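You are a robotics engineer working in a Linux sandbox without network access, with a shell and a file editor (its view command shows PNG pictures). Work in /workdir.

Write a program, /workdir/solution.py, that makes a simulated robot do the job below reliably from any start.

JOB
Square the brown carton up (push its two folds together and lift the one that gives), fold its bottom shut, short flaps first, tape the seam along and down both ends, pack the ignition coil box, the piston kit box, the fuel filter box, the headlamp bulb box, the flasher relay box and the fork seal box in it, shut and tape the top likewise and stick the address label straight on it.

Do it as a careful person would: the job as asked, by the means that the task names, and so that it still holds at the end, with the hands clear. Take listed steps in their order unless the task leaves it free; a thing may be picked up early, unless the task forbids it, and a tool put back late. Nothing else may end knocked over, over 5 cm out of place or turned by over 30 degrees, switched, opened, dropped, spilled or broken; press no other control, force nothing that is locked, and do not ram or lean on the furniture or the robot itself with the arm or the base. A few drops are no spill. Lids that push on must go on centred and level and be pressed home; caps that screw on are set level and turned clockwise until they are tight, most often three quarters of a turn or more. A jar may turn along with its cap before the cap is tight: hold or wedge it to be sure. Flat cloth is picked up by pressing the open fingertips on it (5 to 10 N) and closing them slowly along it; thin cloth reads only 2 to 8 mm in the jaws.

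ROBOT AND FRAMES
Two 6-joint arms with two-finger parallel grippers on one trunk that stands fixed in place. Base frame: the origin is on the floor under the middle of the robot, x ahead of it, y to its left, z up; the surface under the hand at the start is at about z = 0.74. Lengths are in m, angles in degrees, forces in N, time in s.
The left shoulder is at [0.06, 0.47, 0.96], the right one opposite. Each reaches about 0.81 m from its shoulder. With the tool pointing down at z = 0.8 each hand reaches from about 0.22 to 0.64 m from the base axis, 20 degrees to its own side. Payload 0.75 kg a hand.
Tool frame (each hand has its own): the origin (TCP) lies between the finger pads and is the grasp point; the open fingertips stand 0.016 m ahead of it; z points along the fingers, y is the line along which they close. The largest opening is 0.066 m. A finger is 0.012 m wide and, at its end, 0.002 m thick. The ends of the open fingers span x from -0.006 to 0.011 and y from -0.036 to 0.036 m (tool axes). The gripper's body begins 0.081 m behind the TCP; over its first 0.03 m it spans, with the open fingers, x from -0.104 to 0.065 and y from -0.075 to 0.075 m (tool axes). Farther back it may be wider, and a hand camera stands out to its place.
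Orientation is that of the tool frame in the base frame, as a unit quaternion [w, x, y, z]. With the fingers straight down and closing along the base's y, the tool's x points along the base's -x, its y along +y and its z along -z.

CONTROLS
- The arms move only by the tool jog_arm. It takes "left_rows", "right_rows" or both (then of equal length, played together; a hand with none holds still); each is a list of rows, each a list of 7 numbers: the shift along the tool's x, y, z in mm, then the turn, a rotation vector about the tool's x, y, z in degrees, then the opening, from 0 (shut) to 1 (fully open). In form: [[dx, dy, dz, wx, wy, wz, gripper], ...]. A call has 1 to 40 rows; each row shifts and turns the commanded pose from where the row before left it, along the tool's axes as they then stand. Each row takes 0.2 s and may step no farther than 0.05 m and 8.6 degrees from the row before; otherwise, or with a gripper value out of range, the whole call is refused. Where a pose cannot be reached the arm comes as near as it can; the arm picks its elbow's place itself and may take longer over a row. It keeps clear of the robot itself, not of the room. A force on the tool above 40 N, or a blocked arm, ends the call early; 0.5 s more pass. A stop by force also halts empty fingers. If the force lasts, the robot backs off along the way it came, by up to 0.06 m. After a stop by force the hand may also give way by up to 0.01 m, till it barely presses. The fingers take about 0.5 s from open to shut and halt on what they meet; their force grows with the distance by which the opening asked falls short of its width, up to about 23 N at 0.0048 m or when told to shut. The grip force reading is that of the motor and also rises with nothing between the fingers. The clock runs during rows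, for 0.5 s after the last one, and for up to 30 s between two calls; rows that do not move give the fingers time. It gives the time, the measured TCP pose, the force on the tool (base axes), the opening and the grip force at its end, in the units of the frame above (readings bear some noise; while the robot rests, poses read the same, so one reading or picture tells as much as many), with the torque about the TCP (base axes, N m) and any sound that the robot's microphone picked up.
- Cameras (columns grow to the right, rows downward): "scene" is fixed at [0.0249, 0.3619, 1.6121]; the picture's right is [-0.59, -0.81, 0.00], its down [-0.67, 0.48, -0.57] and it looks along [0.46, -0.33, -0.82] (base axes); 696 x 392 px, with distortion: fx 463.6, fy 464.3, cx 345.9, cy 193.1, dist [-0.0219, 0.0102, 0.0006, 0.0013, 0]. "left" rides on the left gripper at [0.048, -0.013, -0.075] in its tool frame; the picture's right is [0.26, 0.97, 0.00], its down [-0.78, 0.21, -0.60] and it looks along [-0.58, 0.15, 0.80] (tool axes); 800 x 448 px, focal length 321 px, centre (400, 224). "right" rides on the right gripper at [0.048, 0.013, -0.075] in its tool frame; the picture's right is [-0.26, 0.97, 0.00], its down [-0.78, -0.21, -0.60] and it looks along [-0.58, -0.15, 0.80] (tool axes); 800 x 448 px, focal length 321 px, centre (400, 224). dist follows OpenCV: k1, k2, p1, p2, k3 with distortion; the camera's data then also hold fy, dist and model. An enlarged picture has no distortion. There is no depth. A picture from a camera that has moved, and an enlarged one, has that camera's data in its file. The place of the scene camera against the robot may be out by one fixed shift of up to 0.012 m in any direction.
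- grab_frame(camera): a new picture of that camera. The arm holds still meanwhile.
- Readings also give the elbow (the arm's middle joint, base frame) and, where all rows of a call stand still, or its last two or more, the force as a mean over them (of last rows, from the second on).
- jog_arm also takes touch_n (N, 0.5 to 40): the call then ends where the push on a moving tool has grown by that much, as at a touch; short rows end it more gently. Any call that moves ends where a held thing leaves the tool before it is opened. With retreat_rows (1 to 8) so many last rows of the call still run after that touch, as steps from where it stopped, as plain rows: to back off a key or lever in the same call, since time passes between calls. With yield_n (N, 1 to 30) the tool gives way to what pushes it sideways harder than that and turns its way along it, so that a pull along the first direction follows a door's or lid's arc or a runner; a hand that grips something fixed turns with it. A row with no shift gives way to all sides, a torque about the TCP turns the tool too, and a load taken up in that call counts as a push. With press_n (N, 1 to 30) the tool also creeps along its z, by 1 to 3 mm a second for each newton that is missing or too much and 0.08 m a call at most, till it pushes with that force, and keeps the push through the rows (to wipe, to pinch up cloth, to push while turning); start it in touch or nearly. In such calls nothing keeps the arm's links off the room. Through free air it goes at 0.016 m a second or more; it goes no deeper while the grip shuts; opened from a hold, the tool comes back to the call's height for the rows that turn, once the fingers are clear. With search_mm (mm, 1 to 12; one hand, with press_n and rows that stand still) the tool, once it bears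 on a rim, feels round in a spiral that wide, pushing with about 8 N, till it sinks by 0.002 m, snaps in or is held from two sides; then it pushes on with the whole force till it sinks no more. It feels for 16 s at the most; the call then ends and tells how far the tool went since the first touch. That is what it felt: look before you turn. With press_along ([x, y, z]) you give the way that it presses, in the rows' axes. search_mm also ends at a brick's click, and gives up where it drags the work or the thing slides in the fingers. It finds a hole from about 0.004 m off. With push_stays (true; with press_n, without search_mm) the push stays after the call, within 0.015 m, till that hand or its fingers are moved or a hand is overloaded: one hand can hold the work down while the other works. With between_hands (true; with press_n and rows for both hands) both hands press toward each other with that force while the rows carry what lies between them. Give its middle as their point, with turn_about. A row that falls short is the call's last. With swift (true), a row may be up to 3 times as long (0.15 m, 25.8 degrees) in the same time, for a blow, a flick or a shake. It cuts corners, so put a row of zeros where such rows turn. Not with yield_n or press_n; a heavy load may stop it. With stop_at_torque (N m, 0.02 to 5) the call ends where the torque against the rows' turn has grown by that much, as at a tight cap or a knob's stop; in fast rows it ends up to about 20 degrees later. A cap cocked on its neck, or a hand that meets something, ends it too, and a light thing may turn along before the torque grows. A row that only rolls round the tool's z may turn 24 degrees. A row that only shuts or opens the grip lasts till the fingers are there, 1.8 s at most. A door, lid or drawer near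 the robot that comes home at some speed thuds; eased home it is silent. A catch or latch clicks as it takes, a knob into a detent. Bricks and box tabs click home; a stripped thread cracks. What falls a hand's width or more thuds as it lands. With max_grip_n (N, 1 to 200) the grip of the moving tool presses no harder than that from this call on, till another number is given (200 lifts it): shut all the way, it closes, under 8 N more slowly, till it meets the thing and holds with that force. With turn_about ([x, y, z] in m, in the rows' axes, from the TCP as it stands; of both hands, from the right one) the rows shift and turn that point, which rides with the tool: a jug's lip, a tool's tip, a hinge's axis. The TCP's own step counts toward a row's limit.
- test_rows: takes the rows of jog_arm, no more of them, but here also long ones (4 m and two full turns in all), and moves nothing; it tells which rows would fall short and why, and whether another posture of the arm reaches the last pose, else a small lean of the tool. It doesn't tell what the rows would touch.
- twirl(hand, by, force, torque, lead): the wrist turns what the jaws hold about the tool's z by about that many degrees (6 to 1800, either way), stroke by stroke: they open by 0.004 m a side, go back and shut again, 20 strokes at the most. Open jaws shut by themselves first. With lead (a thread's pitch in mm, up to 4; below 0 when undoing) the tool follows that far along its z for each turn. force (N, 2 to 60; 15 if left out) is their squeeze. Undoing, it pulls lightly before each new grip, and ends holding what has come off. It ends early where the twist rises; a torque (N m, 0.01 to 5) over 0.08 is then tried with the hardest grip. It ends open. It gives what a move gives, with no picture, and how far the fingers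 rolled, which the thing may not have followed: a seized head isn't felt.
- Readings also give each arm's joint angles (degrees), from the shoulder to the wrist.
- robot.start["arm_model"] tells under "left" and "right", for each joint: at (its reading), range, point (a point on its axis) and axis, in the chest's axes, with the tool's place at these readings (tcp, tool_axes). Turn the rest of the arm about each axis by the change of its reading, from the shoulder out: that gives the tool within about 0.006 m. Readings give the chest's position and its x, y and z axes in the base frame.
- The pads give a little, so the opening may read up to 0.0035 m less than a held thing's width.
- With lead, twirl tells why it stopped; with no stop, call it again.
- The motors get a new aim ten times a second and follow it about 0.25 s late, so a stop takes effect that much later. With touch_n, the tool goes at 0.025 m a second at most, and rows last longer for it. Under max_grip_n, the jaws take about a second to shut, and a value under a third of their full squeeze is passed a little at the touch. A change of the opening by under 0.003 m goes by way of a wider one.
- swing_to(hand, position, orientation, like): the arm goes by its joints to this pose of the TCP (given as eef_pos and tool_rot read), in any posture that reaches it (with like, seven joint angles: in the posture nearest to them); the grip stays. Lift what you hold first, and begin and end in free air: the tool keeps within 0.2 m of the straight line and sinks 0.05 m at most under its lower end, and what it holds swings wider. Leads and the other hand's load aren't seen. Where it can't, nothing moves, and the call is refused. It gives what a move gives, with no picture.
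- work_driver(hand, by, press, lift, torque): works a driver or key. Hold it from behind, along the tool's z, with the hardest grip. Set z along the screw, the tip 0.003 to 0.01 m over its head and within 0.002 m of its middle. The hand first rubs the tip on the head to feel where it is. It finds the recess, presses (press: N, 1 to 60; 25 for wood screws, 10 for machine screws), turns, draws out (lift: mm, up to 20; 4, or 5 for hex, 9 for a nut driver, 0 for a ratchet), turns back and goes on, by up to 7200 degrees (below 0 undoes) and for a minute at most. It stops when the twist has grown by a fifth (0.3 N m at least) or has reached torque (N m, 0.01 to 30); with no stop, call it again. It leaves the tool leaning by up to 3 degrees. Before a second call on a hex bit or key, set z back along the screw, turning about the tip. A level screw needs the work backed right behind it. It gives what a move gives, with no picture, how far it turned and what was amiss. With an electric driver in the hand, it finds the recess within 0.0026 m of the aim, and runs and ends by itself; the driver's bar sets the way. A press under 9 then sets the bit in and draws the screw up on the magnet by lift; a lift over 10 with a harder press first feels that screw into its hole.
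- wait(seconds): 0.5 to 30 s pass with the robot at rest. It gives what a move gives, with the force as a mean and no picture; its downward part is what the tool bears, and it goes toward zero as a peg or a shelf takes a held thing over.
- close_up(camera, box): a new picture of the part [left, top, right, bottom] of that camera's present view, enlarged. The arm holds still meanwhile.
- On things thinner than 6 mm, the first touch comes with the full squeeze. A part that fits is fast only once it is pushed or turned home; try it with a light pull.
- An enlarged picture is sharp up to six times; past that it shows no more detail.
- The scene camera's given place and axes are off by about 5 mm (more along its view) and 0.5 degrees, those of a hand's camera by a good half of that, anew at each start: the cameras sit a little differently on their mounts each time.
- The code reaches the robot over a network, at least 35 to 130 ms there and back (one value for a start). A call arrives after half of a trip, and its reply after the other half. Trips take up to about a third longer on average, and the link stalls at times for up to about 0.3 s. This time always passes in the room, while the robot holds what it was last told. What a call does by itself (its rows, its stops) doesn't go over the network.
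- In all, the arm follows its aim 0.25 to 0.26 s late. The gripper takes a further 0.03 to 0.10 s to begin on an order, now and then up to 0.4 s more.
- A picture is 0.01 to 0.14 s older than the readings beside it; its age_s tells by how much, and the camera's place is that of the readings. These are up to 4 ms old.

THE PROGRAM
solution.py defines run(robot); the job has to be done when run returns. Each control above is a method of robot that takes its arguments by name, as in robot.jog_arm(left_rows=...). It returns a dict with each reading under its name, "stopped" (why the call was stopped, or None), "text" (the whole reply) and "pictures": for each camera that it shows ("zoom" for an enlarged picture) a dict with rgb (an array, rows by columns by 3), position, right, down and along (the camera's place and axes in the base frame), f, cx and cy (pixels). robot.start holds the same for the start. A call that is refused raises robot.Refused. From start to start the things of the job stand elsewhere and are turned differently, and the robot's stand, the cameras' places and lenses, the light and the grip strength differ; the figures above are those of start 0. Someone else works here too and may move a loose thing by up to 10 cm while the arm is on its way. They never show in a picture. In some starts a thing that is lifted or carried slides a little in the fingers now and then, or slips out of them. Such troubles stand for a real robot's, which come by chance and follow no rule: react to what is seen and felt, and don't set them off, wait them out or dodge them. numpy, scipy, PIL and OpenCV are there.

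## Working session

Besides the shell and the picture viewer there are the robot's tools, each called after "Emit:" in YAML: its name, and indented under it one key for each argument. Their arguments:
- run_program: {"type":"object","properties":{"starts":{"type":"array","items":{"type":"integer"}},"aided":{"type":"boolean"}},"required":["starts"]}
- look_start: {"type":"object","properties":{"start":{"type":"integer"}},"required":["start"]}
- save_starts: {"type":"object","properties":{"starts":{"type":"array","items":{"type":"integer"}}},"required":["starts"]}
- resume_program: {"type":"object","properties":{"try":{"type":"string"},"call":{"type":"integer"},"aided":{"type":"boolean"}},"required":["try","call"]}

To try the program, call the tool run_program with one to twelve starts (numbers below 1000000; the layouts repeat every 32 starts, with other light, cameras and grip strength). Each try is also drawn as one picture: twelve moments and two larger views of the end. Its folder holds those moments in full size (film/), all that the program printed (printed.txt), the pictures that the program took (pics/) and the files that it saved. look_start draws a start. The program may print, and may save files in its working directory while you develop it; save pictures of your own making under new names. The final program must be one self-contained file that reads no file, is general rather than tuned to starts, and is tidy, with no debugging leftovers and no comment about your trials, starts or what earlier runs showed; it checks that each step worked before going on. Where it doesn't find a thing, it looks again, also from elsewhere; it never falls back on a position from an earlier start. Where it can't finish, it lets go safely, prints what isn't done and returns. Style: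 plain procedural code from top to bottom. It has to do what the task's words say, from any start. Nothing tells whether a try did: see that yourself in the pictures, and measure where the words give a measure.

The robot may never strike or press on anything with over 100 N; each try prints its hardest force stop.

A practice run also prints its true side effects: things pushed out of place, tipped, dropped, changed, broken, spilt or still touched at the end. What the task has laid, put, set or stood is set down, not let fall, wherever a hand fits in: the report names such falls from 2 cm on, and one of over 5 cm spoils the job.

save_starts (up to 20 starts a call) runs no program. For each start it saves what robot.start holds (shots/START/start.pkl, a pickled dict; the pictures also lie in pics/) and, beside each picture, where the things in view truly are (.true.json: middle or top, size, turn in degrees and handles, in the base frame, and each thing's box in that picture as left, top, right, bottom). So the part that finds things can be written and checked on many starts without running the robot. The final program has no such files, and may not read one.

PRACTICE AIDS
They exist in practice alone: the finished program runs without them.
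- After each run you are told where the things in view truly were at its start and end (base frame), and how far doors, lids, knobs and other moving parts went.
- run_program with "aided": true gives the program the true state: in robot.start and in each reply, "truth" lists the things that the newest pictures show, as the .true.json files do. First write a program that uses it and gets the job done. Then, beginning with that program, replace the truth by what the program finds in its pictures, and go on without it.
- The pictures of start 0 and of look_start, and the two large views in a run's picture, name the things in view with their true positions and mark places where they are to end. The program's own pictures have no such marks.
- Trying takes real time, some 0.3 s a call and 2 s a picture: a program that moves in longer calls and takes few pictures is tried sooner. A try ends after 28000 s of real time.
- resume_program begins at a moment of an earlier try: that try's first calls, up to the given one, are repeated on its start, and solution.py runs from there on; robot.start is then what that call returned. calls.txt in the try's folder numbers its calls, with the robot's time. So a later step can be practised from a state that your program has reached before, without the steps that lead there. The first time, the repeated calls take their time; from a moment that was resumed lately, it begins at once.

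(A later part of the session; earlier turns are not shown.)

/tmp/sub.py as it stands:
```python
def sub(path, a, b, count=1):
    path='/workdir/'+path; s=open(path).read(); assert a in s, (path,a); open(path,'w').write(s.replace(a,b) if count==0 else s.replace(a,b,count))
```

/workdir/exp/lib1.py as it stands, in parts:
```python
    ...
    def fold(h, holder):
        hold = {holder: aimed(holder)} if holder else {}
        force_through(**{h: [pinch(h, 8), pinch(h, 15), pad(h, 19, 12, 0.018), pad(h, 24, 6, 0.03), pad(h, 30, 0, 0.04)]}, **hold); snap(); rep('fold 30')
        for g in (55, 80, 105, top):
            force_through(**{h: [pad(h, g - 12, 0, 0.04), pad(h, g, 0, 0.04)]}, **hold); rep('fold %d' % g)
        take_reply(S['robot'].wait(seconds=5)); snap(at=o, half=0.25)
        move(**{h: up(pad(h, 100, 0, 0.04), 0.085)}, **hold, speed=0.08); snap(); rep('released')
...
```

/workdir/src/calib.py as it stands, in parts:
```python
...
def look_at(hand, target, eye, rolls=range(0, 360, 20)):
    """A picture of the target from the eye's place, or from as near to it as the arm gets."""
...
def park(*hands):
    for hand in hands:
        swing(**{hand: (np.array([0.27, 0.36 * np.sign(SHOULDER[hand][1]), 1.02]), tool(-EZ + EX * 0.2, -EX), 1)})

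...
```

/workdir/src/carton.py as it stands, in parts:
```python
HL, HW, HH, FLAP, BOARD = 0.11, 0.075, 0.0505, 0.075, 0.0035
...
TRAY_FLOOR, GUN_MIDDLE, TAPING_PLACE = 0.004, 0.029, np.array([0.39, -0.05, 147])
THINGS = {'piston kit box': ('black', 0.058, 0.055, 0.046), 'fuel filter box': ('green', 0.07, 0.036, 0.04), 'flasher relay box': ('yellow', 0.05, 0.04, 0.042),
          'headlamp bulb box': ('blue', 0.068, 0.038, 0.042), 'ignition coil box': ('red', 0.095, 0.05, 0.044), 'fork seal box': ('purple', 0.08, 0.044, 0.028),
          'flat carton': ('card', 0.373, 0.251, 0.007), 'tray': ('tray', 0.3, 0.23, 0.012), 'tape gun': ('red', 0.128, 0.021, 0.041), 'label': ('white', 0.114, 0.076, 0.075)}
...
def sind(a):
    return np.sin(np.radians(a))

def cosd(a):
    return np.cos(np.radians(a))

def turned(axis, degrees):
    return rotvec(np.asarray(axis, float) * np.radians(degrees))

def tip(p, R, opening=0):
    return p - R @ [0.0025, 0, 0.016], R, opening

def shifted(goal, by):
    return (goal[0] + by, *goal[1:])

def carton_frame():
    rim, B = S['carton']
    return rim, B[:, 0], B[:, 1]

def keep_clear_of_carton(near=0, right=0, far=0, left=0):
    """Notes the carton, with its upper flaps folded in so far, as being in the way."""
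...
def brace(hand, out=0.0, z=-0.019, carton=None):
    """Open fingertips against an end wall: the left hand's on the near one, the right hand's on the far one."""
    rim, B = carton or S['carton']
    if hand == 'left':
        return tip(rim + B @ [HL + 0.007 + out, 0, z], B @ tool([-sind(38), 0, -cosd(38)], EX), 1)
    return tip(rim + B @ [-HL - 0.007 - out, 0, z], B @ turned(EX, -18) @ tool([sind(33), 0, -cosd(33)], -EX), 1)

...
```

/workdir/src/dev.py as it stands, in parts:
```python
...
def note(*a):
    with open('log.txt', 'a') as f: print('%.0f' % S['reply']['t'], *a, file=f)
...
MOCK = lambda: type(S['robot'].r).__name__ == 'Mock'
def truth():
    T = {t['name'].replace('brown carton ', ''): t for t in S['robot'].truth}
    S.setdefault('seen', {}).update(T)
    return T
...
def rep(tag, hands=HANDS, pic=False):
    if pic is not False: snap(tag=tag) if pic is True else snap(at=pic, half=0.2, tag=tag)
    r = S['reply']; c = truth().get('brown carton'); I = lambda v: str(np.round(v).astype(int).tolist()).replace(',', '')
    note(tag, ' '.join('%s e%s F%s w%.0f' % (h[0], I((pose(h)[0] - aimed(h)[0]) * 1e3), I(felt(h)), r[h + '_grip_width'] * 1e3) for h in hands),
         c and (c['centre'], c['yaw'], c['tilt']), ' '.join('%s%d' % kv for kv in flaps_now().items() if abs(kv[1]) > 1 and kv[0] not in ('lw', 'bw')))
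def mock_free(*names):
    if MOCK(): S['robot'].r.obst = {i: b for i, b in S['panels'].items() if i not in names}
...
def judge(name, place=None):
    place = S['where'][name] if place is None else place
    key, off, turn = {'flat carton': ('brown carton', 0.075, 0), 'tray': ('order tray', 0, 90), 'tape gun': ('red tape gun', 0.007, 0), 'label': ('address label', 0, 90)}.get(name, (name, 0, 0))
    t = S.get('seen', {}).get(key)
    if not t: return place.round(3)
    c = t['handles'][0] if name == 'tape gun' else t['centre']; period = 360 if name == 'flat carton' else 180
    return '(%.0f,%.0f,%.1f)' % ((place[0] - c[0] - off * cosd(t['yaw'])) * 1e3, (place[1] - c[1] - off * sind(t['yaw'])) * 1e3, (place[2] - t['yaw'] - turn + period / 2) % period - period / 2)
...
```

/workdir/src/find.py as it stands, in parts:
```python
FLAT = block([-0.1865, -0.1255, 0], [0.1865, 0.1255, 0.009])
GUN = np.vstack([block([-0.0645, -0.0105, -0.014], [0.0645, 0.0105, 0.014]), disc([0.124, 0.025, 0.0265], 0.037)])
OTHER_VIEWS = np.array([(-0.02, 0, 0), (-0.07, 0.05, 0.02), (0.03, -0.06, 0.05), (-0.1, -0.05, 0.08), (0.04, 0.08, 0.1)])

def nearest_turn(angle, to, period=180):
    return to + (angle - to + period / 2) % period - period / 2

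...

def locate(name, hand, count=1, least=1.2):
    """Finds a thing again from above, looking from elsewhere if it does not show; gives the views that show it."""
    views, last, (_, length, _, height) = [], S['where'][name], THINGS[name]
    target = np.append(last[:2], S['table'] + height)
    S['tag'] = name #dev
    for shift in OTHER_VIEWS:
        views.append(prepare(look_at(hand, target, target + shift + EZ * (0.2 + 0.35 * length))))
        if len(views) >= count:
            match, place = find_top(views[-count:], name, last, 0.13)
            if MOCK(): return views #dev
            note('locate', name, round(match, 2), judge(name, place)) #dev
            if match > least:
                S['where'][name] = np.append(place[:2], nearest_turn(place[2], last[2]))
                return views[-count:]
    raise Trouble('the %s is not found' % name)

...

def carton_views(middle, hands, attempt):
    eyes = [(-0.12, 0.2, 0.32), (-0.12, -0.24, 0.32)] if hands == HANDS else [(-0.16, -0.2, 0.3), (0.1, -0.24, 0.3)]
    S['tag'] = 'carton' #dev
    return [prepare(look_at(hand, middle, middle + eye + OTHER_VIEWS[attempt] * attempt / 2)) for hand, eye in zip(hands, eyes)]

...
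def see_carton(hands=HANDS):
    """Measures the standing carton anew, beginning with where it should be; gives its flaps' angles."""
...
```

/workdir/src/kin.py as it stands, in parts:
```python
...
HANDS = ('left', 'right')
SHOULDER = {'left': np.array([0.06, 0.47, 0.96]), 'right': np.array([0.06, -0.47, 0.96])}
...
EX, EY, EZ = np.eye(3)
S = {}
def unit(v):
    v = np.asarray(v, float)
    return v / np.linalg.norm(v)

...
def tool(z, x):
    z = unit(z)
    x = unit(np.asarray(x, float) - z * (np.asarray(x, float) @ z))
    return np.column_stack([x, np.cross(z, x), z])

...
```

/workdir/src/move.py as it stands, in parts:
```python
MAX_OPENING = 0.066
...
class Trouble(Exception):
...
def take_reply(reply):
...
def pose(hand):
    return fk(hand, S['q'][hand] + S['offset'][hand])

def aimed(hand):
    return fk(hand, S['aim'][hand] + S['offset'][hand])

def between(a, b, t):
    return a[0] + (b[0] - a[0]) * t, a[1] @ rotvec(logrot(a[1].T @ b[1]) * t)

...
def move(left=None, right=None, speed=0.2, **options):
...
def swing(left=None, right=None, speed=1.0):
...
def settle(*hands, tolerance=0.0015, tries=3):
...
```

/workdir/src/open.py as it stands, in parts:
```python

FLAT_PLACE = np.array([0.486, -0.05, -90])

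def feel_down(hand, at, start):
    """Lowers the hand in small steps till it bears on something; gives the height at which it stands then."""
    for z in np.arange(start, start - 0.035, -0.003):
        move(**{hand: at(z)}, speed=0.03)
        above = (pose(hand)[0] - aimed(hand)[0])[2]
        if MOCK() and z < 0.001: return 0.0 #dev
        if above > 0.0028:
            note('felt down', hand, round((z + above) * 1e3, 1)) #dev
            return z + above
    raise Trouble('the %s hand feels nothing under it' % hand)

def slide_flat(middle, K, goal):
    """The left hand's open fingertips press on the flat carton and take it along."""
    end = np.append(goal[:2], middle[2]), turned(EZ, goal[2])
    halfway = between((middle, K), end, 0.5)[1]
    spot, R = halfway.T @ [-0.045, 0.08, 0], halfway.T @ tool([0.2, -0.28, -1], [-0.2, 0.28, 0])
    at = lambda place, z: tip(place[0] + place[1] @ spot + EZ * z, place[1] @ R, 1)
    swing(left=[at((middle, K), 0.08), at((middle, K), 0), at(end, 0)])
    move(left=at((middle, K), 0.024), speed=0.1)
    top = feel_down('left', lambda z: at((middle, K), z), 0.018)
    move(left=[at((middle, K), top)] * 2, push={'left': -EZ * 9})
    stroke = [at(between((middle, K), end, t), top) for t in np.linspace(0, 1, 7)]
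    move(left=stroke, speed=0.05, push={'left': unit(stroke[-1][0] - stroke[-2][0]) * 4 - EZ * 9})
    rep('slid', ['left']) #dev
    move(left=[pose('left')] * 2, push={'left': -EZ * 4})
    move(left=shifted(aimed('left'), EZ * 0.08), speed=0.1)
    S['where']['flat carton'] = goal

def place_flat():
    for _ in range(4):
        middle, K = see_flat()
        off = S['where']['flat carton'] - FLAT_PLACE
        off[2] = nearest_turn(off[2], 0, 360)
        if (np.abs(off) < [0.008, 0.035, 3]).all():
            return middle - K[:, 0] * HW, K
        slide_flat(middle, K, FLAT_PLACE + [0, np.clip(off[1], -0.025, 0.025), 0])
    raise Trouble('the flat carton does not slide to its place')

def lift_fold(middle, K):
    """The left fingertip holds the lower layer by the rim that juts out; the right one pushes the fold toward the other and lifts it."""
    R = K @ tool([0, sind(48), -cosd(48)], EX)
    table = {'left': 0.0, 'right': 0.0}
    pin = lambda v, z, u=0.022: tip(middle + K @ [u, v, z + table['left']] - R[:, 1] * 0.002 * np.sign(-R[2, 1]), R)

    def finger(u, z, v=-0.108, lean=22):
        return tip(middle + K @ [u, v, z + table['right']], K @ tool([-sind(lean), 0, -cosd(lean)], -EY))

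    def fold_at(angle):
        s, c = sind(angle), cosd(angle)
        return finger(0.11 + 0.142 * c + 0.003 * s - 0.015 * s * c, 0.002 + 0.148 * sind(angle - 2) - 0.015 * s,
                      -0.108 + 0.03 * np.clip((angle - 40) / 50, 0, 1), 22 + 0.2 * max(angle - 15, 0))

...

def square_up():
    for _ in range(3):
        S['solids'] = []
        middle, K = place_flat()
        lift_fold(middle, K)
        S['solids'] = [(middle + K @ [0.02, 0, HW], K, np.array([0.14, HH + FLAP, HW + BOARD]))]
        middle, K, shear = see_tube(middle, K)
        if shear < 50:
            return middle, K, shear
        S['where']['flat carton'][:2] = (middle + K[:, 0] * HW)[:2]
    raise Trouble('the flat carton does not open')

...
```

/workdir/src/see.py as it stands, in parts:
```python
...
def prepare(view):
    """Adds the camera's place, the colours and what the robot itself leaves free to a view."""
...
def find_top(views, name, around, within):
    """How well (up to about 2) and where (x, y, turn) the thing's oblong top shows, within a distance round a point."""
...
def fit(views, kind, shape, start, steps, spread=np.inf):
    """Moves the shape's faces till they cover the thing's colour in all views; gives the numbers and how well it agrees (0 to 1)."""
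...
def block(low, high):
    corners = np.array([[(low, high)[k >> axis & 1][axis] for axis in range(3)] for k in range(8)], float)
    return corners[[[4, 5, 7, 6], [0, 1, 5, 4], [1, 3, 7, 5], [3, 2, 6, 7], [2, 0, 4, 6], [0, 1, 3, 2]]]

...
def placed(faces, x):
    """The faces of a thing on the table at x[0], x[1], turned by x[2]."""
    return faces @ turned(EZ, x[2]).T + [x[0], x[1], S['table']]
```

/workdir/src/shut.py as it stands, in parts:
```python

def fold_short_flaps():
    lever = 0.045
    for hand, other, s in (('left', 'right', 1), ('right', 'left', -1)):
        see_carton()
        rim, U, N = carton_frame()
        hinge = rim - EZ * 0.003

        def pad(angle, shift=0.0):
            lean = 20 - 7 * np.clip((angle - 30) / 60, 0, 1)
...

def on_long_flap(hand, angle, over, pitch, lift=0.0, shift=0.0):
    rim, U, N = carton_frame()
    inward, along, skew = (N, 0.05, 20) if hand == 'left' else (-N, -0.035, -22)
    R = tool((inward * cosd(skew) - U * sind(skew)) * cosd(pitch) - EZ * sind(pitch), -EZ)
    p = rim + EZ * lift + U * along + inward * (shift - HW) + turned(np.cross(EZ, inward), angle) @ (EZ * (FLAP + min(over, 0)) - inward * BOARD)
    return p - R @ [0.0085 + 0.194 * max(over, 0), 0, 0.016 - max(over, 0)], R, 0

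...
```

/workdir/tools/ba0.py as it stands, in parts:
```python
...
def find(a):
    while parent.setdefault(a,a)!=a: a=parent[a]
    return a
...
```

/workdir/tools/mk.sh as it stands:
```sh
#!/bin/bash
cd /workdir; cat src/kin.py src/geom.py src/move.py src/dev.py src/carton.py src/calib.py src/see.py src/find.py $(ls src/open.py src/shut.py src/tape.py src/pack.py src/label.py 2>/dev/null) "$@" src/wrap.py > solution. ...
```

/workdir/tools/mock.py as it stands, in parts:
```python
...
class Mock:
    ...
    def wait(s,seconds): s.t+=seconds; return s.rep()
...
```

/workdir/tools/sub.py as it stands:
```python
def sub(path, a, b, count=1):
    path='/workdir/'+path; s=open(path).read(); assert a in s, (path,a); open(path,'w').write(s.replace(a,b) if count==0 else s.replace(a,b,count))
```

View /workdir/view/a.png

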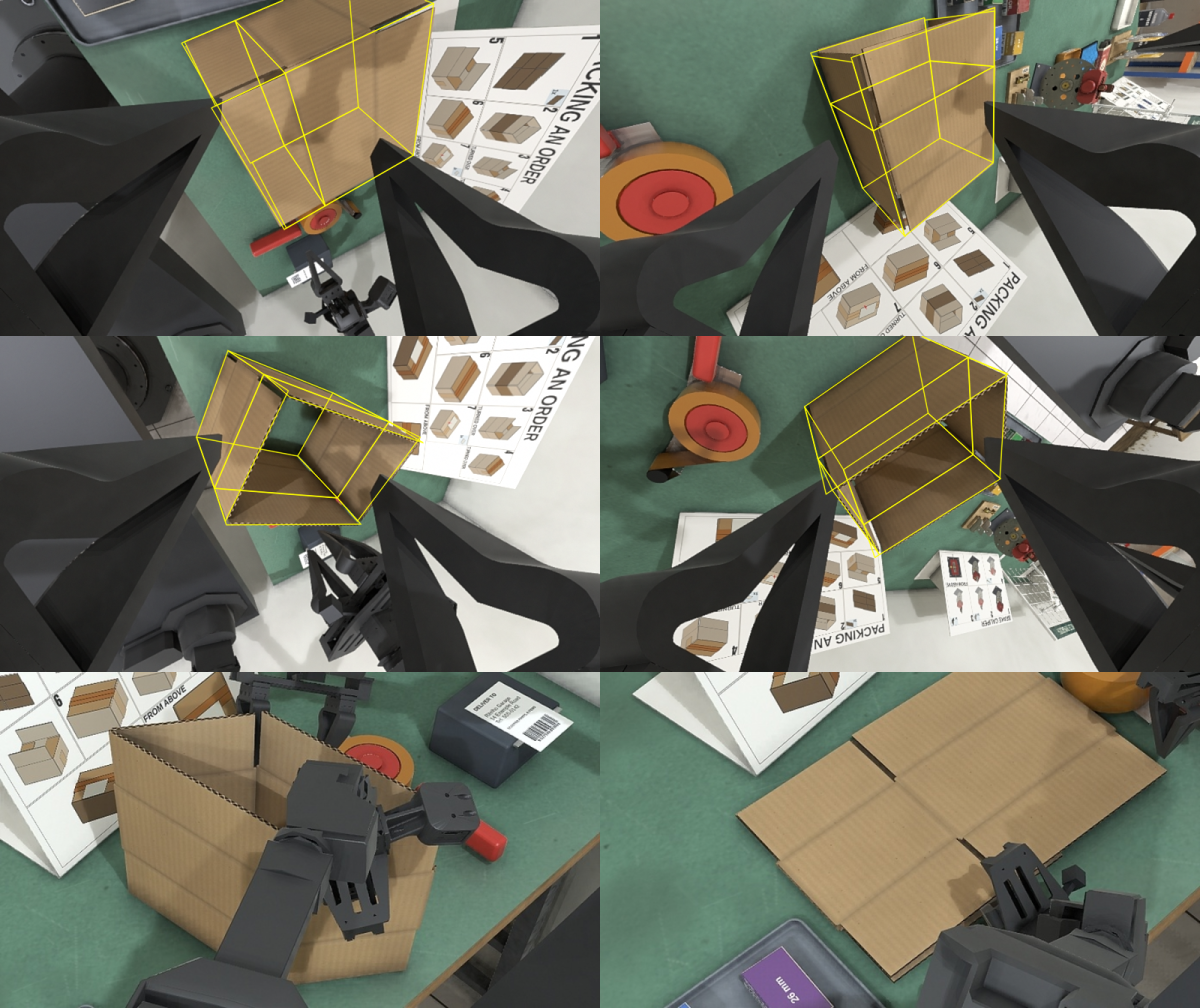

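```bash
cd /workdir
python3 - <<'E'
exec(open('/workdir/tools/sub.py').read())
s=open('src/open.py').read()
a,b=s.index('def slide_flat'),s.index('def square_up')
s=s[:a]+'''def slide_flat(middle, K, goal):
    """Both hands' fingertips press on the flat carton and take it along."""
    end = np.append(goal[:2], middle[2]), turned(EZ, goal[2])
    halfway = between((middle, K), end, 0.5)[1]

    def at(hand, t, z):
        side, (place, axes) = np.sign(SHOULDER[hand][1]), between((middle, K), end, t)
        return tip(place + axes @ halfway.T @ [-0.03, 0.1 * side, z], tool([0.25, -0.25 * side, -1], -EX), 0)

    for hand in HANDS:
        swing(**{hand: [at(hand, 0, 0.08), at(hand, 0, 0), at(hand, 1, 0)]})
    move(**{h: at(h, 0, 0.02) for h in HANDS}, speed=0.1)
    move(**{h: [at(h, 0, 0.012)] * 3 for h in HANDS}, speed=0.04, push={h: -EZ * 6 for h in HANDS})
    move(**{h: [at(h, t, 0.012) for t in np.linspace(0, 1, 7)] for h in HANDS}, speed=0.05,
         push={h: unit(at(h, 1, 0)[0] - at(h, 0.8, 0)[0]) * 1.5 - EZ * 6 for h in HANDS})
    rep('slid') #dev
    move(**{h: [pose(h)] * 2 for h in HANDS}, push={h: -EZ * 3 for h in HANDS})
    move(**{h: shifted(aimed(h), EZ * 0.08) for h in HANDS}, speed=0.1)
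    park('right')
    S['where']['flat carton'] = goal

def place_flat():
    for _ in range(4):
        middle, K = see_flat()
        off = S['where']['flat carton'] - FLAT_PLACE
        off[2] = nearest_turn(off[2], 0, 360)
        if -0.007 < off[0] < 0.014 and abs(off[1]) < 0.035 and -7 < off[2] < 5:
            return middle - K[:, 0] * HW, K
        slide_flat(middle, K, FLAT_PLACE + [0, np.clip(off[1], -0.025, 0.025), 0])
    raise Trouble('the flat carton does not slide to its place')

def pinning(flat, v, z, u=0.022):
    """The left fingertips, shut, at the edge of the lower layer."""
    middle, K = flat
    R = K @ tool([0, sind(48), -cosd(48)], EX)
    return tip(middle + K @ [u, v, z] + R[:, 1] * 0.002 * np.sign(R[2, 1]), R)

def hooking(flat, u, z, v=-0.108, lean=22):
    """The right hand, open, with the pad of its outer finger facing the fold."""
    middle, K = flat
    R = K @ tool([-sind(lean), 0, -cosd(lean)], -EY)
    return tip(middle + K @ [u, v, z] - R[:, 1] * MAX_OPENING / 2, R, 1)

def fold_at(flat, angle):
    s, c = sind(angle), cosd(angle)
    return hooking(flat, 0.11 + 0.142 * c + 0.003 * s - 0.015 * s * c, 0.002 + 0.148 * sind(angle - 2) - 0.015 * s,
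                   -0.108 + 0.03 * np.clip((angle - 40) / 50, 0, 1), 22 + 0.2 * max(angle - 15, 0))

def lift_fold(flat):
    """The left fingertips hold the lower layer by the rim that juts out; the right hand pushes the fold toward the other and lifts it."""
    swing(left=[pinning(flat, -0.137, 0.08), pinning(flat, -0.137, 0)], right=[hooking(flat, 0.272, 0.1), hooking(flat, 0.272, 0), fold_at(flat, 138)])
    move(left=pinning(flat, -0.137, 0.015), right=hooking(flat, 0.272, 0.015), speed=0.1)
    lower = shifted(flat, EZ * feel_down('left', lambda z: pinning(flat, -0.137, z), 0.007))
    upper = shifted(flat, EZ * feel_down('right', lambda z: hooking(flat, 0.272, z), 0.007))
    S['table'] = (lower[0][2] + upper[0][2]) / 2
    move(left=[pinning(lower, -0.137, 0.007), pinning(lower, -0.133, 0.007)], right=[hooking(upper, u, 0.003) for u in (0.272, 0.268)], speed=0.03)
    settle('left', 'right')
    move(left=pinning(lower, -0.119, 0.007), speed=0.02)
    move(left=[pinning(lower, -0.119, 0.002), pinning(lower, -0.118, 0), pinning(lower, -0.119, -0.005, 0.02)], speed=0.02)
    rep('pinned') #dev
    upper = shifted(upper, flat[1] @ [-0.002, 0.004, 0])
    move(right=hooking(upper, 0.25, 0.003), speed=0.02)
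    move(right=[fold_at(upper, angle) for angle in (6, 10, 15)], speed=0.03)
    move(left=[pinning(lower, -0.107, -0.005, 0.02), pinning(lower, -0.111, -0.01, -0.01)], speed=0.02)
    rep('lifted', pic=flat[0]) #dev
    move(right=[fold_at(upper, angle) for angle in range(20, 91, 5)], speed=0.06)
    fold_past_square(upper)

def fold_past_square(flat):
    """Card springs back, so the walls go well past upright and stay there for a while."""
    move(left=pinning(flat, -0.115, -0.011, 0), speed=0.03)
    move(right=[fold_at(flat, angle) for angle in np.linspace(90, 138, 10)], speed=0.08)
    take_reply(S['robot'].wait(seconds=6))
    rep('sheared', pic=True) #dev
    move(right=[fold_at(flat, angle) for angle in np.linspace(138, 88, 7)], speed=0.1)
    move(right=[shifted(fold_at(flat, 88), flat[1] @ by) for by in ([0.06, 0, 0.003], [0.1, 0, 0.02])], speed=0.1)
    move(left=[pinning(flat, *at) for at in ((-0.118, 0.009, 0), (-0.155, 0.05, 0), (-0.165, 0.17, -0.2))], speed=0.1)

'''+s[b:]
s=s.replace("lift_fold(middle, K)\n        S","lift_fold((middle, K))\n        S").replace("FLAT_PLACE = np.array([0.486, -0.05, -90])","FLAT_PLACE = np.array([0.486, -0.05, -91])").replace("start - 0.035, -0.003","start - 0.025, -0.002")
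open('src/open.py','w').write(s)

s=open('src/shut.py').read()
a,b=s.index('def fold_short_flaps'),s.index('def on_long_flap')
s=s[:a]+'''def fold_short_flap(hand):
    """One hand's fingertips fold the flap on its end well past level, while the other hand holds the other end."""
    rim, U, N = carton_frame()
    lever, other, s = 0.045, HANDS[hand == 'left'], 1 if hand == 'left' else -1

    def pad(angle, shift=0.0):
        lean = 20 - 7 * np.clip((angle - 30) / 60, 0, 1)
        R = turned(N, 12 * (s > 0)) @ tool(-EZ * cosd(lean) + N * s * sind(lean), -N * s)
        return tip(rim + U * (shift + s * (HL - 0.0015 - lever * sind(angle) + 0.0055 * cosd(angle))) + N * s * 0.02
                   + EZ * (lever * cosd(angle) + BOARD * sind(angle) - 0.003), R)

    if hand == 'left':
        clamp = rim - U * (HL + BOARD / 2) + turned(EZ, -S['shear']) @ N * 0.028 + EZ * 0.006, tool(-EZ, N)
        away, around, holding = (*shifted(clamp, EZ * 0.095), 0.7), (*clamp, 0.7), (*clamp, 0)
    else:
        away, around, holding = brace(other, 0.025, -0.011), brace(other, 0.002), brace(other)
    swing(**{other: [away, holding]})
    swing(**{hand: [pad(-20, s * 0.018), pad(125)]})
    mock_free('near', 'far') #dev
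    move(**{hand: pad(-20), other: around}, speed=0.08)
    move(**{other: [holding] * 4})
    rep('holding', pic=rim) #dev
    shift = 0.0
    for angle in (0, 25, 50, 75, 100, 125):
        force = (0.15 + 0.0006 * angle) / lever * (0.6 if angle < 10 else 1)
        move(**{hand: [pad(angle - 12, shift), pad(angle, shift)], other: holding}, speed=0.05,
             push={hand: -(U * s * cosd(angle) + EZ * sind(angle)) * force, other: U * s * max(0, cosd(angle)) * force * 0.8})
        shift = (pose(other)[0] - aimed(other)[0]) @ U
        rep('fold %d' % angle) #dev
    take_reply(S['robot'].wait(seconds=3))
    rep('folded', pic=rim) #dev
    move(**{hand: [pad(100, shift), shifted(pad(65, shift), EZ * 0.005), shifted(pad(30, shift + s * 0.02), EZ * 0.01)], other: holding}, speed=0.1)
    move(**{other: [around] * 3 + [away]}, speed=0.1)
    keep_clear_of_carton(near=70, far=70 * (s < 0))
    rep('released') #dev

def fold_short_flaps():
    for hand in HANDS:
        see_carton()
        fold_short_flap(hand)

'''+s[b:]
open('src/shut.py','w').write(s)

s=open('src/find.py').read()
a,b=s.index('def locate'),s.index('def carton_views')
s=s[:a]+'''def locate(name, hand, faces=None, count=1):
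    """Finds a thing again from above, looking from elsewhere if it does not show; gives the point under its middle and its axes."""
    views, last, (kind, length, _, height) = [], S['where'][name], THINGS[name]
    target = np.append(last[:2], S['table'] + height)
    S['tag'] = name #dev
    for shift in OTHER_VIEWS:
        views.append(prepare(look_at(hand, target, target + shift + EZ * (0.2 + 0.35 * length))))
        if MOCK(): return np.append(last[:2], S['table']), turned(EZ, last[2]) #dev
        if len(views) < count:
            continue
        match, place = find_top(views[-count:], name, last, 0.13)
        place[2], found = nearest_turn(place[2], last[2]), match > 1.4
        if faces is not None:
            place, agrees = fit(views[-count:], kind, lambda x: placed(faces, x), place, [0.003, 0.003, 1], np.array([0.004, 0.004, 2]))
            found = match > 0.8 and agrees > 0.8
        note('locate', name, round(match, 2), faces is not None and round(agrees, 2), judge(name, place)) #dev
        if found:
            S['where'][name] = place
            return np.append(place[:2], S['table']), turned(EZ, place[2])
    raise Trouble('the %s is not found' % name)

def see_flat():
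    return locate('flat carton', 'left', FLAT, 2)

def see_gun():
    middle, G = locate('tape gun', 'right', GUN + EZ * GUN_MIDDLE)
    return middle + G @ [-0.007, 0, GUN_MIDDLE], G

def see_label():
    _, length, width, height = THINGS['label']
    middle, axes = locate('label', 'right', block([-length / 2, -width / 2, height], [length / 2, width / 2, height])[:1], 2)
    return middle + EZ * height, axes[:, 0]

'''+s[b:]
s=s.replace("(-0.07, 0.05, 0.02), (0.03, -0.06, 0.05)","(-0.09, 0.06, 0.02), (0.03, -0.06, 0.05)")
open('src/find.py','w').write(s)
sub('src/dev.py',"S['robot'].truth}\n    S.setdefault","S['robot'].truth}\n    S.setdefault")
E
tools/mk.sh exp/e51.py; tools/m.sh 3 4 12 | grep -v 'q5\|test line\|body.: 0'; python3 - <<'E'
exec(open('/workdir/tools/lib.py').read())
K=turned(EZ,-90); R=K@tool([-sind(22),0,-cosd(22)],-EY); print('y.u',R[:,1]@K[:,0]); R=K@tool([0,sind(48),-cosd(48)],EX); print(R[2,1])
E
```

```text
WARN call 44 {'right table': -1} | feel_down move(**{hand: at(z)}, speed=0.03)
mock ok, t=365
mock ok, t=363
WARN call 44 {'right table': -1} | feel_down move(**{hand: at(z)}, speed=0.03)
mock ok, t=373
y.u -0.9271838545667874
-0.7431448254773942
```

```bash
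cd /workdir && wc -l src/*.py && cat src/open.py
```

```text
   25 src/base0.py
  129 src/calib.py
   76 src/carton.py
  118 src/dev.py
  100 src/find.py
   11 src/geom.py
   87 src/kin.py
   50 src/label.py
  271 src/move.py
  126 src/open.py
   55 src/pack.py
  145 src/see.py
   41 src/see0.py
   90 src/shut.py
  145 src/tape.py
    6 src/wrap.py
 1475 total

FLAT_PLACE = np.array([0.486, -0.05, -91])

def feel_down(hand, at, start):
    """Lowers the hand in small steps till it bears on something; gives the height at which it stands then."""
    for z in np.arange(start, start - 0.025, -0.002):
        move(**{hand: at(z)}, speed=0.03)
        above = (pose(hand)[0] - aimed(hand)[0])[2]
        if MOCK() and z < 0.001: return 0.0 #dev
        if above > 0.0028:
            note('felt down', hand, round((z + above) * 1e3, 1)) #dev
            return z + above
    raise Trouble('the %s hand feels nothing under it' % hand)

def slide_flat(middle, K, goal):
    """Both hands' fingertips press on the flat carton and take it along."""
    end = np.append(goal[:2], middle[2]), turned(EZ, goal[2])
    halfway = between((middle, K), end, 0.5)[1]

    def at(hand, t, z):
        side, (place, axes) = np.sign(SHOULDER[hand][1]), between((middle, K), end, t)
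        return tip(place + axes @ halfway.T @ [-0.03, 0.1 * side, z], tool([0.25, -0.25 * side, -1], -EX), 0)

    for hand in HANDS:
        swing(**{hand: [at(hand, 0, 0.08), at(hand, 0, 0), at(hand, 1, 0)]})
    move(**{h: at(h, 0, 0.02) for h in HANDS}, speed=0.1)
    move(**{h: [at(h, 0, 0.012)] * 3 for h in HANDS}, speed=0.04, push={h: -EZ * 6 for h in HANDS})
    move(**{h: [at(h, t, 0.012) for t in np.linspace(0, 1, 7)] for h in HANDS}, speed=0.05,
         push={h: unit(at(h, 1, 0)[0] - at(h, 0.8, 0)[0]) * 1.5 - EZ * 6 for h in HANDS})
    rep('slid') #dev
    move(**{h: [pose(h)] * 2 for h in HANDS}, push={h: -EZ * 3 for h in HANDS})
    move(**{h: shifted(aimed(h), EZ * 0.08) for h in HANDS}, speed=0.1)
    park('right')
    S['where']['flat carton'] = goal

def place_flat():
    for _ in range(4):
        middle, K = see_flat()
        off = S['where']['flat carton'] - FLAT_PLACE
        off[2] = nearest_turn(off[2], 0, 360)
        if -0.007 < off[0] < 0.014 and abs(off[1]) < 0.035 and -7 < off[2] < 5:
            return middle - K[:, 0] * HW, K
        slide_flat(middle, K, FLAT_PLACE + [0, np.clip(off[1], -0.025, 0.025), 0])
    raise Trouble('the flat carton does not slide to its place')

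def pinning(flat, v, z, u=0.022):
    """The left fingertips, shut, at the edge of the lower layer."""
    middle, K = flat
    R = K @ tool([0, sind(48), -cosd(48)], EX)
    return tip(middle + K @ [u, v, z] + R[:, 1] * 0.002 * np.sign(R[2, 1]), R)

def hooking(flat, u, z, v=-0.108, lean=22):
    """The right hand, open, with the pad of its outer finger facing the fold."""
    middle, K = flat
    R = K @ tool([-sind(lean), 0, -cosd(lean)], -EY)
    return tip(middle + K @ [u, v, z] - R[:, 1] * MAX_OPENING / 2, R, 1)

def fold_at(flat, angle):
    s, c = sind(angle), cosd(angle)
    return hooking(flat, 0.11 + 0.142 * c + 0.003 * s - 0.015 * s * c, 0.002 + 0.148 * sind(angle - 2) - 0.015 * s,
                   -0.108 + 0.03 * np.clip((angle - 40) / 50, 0, 1), 22 + 0.2 * max(angle - 15, 0))

def lift_fold(flat):
    """The left fingertips hold the lower layer by the rim that juts out; the right hand pushes the fold toward the other and lifts it."""
    swing(left=[pinning(flat, -0.137, 0.08), pinning(flat, -0.137, 0)], right=[hooking(flat, 0.272, 0.1), hooking(flat, 0.272, 0), fold_at(flat, 138)])
    move(left=pinning(flat, -0.137, 0.015), right=hooking(flat, 0.272, 0.015), speed=0.1)
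    lower = shifted(flat, EZ * feel_down('left', lambda z: pinning(flat, -0.137, z), 0.007))
    upper = shifted(flat, EZ * feel_down('right', lambda z: hooking(flat, 0.272, z), 0.007))
    S['table'] = (lower[0][2] + upper[0][2]) / 2
    move(left=[pinning(lower, -0.137, 0.007), pinning(lower, -0.133, 0.007)], right=[hooking(upper, u, 0.003) for u in (0.272, 0.268)], speed=0.03)
    settle('left', 'right')
    move(left=pinning(lower, -0.119, 0.007), speed=0.02)
    move(left=[pinning(lower, -0.119, 0.002), pinning(lower, -0.118, 0), pinning(lower, -0.119, -0.005, 0.02)], speed=0.02)
    rep('pinned') #dev
    upper = shifted(upper, flat[1] @ [-0.002, 0.004, 0])
    move(right=hooking(upper, 0.25, 0.003), speed=0.02)
    move(right=[fold_at(upper, angle) for angle in (6, 10, 15)], speed=0.03)
    move(left=[pinning(lower, -0.107, -0.005, 0.02), pinning(lower, -0.111, -0.01, -0.01)], speed=0.02)
    rep('lifted', pic=flat[0]) #dev
    move(right=[fold_at(upper, angle) for angle in range(20, 91, 5)], speed=0.06)
    fold_past_square(upper)

def fold_past_square(flat):
    """Card springs back, so the walls go well past upright and stay there for a while."""
    move(left=pinning(flat, -0.115, -0.011, 0), speed=0.03)
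    move(right=[fold_at(flat, angle) for angle in np.linspace(90, 138, 10)], speed=0.08)
    take_reply(S['robot'].wait(seconds=6))
    rep('sheared', pic=True) #dev
    move(right=[fold_at(flat, angle) for angle in np.linspace(138, 88, 7)], speed=0.1)
    move(right=[shifted(fold_at(flat, 88), flat[1] @ by) for by in ([0.06, 0, 0.003], [0.1, 0, 0.02])], speed=0.1)
    move(left=[pinning(flat, *at) for at in ((-0.118, 0.009, 0), (-0.155, 0.05, 0), (-0.165, 0.17, -0.2))], speed=0.1)

def square_up():
    for _ in range(3):
        S['solids'] = []
        middle, K = place_flat()
        lift_fold((middle, K))
        S['solids'] = [(middle + K @ [0.02, 0, HW], K, np.array([0.14, HH + FLAP, HW + BOARD]))]
        middle, K, shear = see_tube(middle, K)
        if shear < 50:
            return middle, K, shear
        S['where']['flat carton'][:2] = (middle + K[:, 0] * HW)[:2]
    raise Trouble('the flat carton does not open')

def stand_up(middle, K, shear):
    """The right hand takes the upper bottom flap and stands the carton on its top flaps."""
    corner = np.array([sind(shear), 0, cosd(shear)]) * (HW + BOARD / 2)
    centre = middle + EZ * BOARD / 2 + K @ corner
    hold = lambda centre, K, back=0.0, opening=0: (centre + K @ (corner - EY * (HH + FLAP - 0.022 + back)), K @ tool(EY, EX), opening)
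    B = turned(EZ, TAPING_PLACE[2])
    end, upright = np.append(TAPING_PLACE[:2], S['table'] + HH + FLAP), B @ turned(EX, -90)
    carry = [hold(centre + EZ * 0.04, K), hold(np.array([0.45, -0.05, 0.91]), K @ turned(EX, -30)),
             hold(np.array([0.385, -0.07, 0.91]), turned(EZ, -29) @ K @ turned(EX, -76)), hold(end + EZ * 0.03, upright)]
    swing(right=[hold(centre + EZ * 0.035, K, 0.085, 1)] + carry)
    move(right=hold(centre, K, 0.05, 1))
    move(right=hold(centre, K, 0, 0.8), speed=0.08)
    grip(right=0, rows=4)
    rep('pinch') #dev
    S['solids'] = []
    move(right=carry, speed=0.12)
    move(right=hold(end - EZ * 0.002, upright), speed=0.04)
    rep('down') #dev
    grip(right=0.5)
    move(right=hold(end, upright, 0.07, 0.5), speed=0.1)
    S['carton'], S['shear'] = (end + EZ * HH, B), shear
    keep_clear_of_carton()
```

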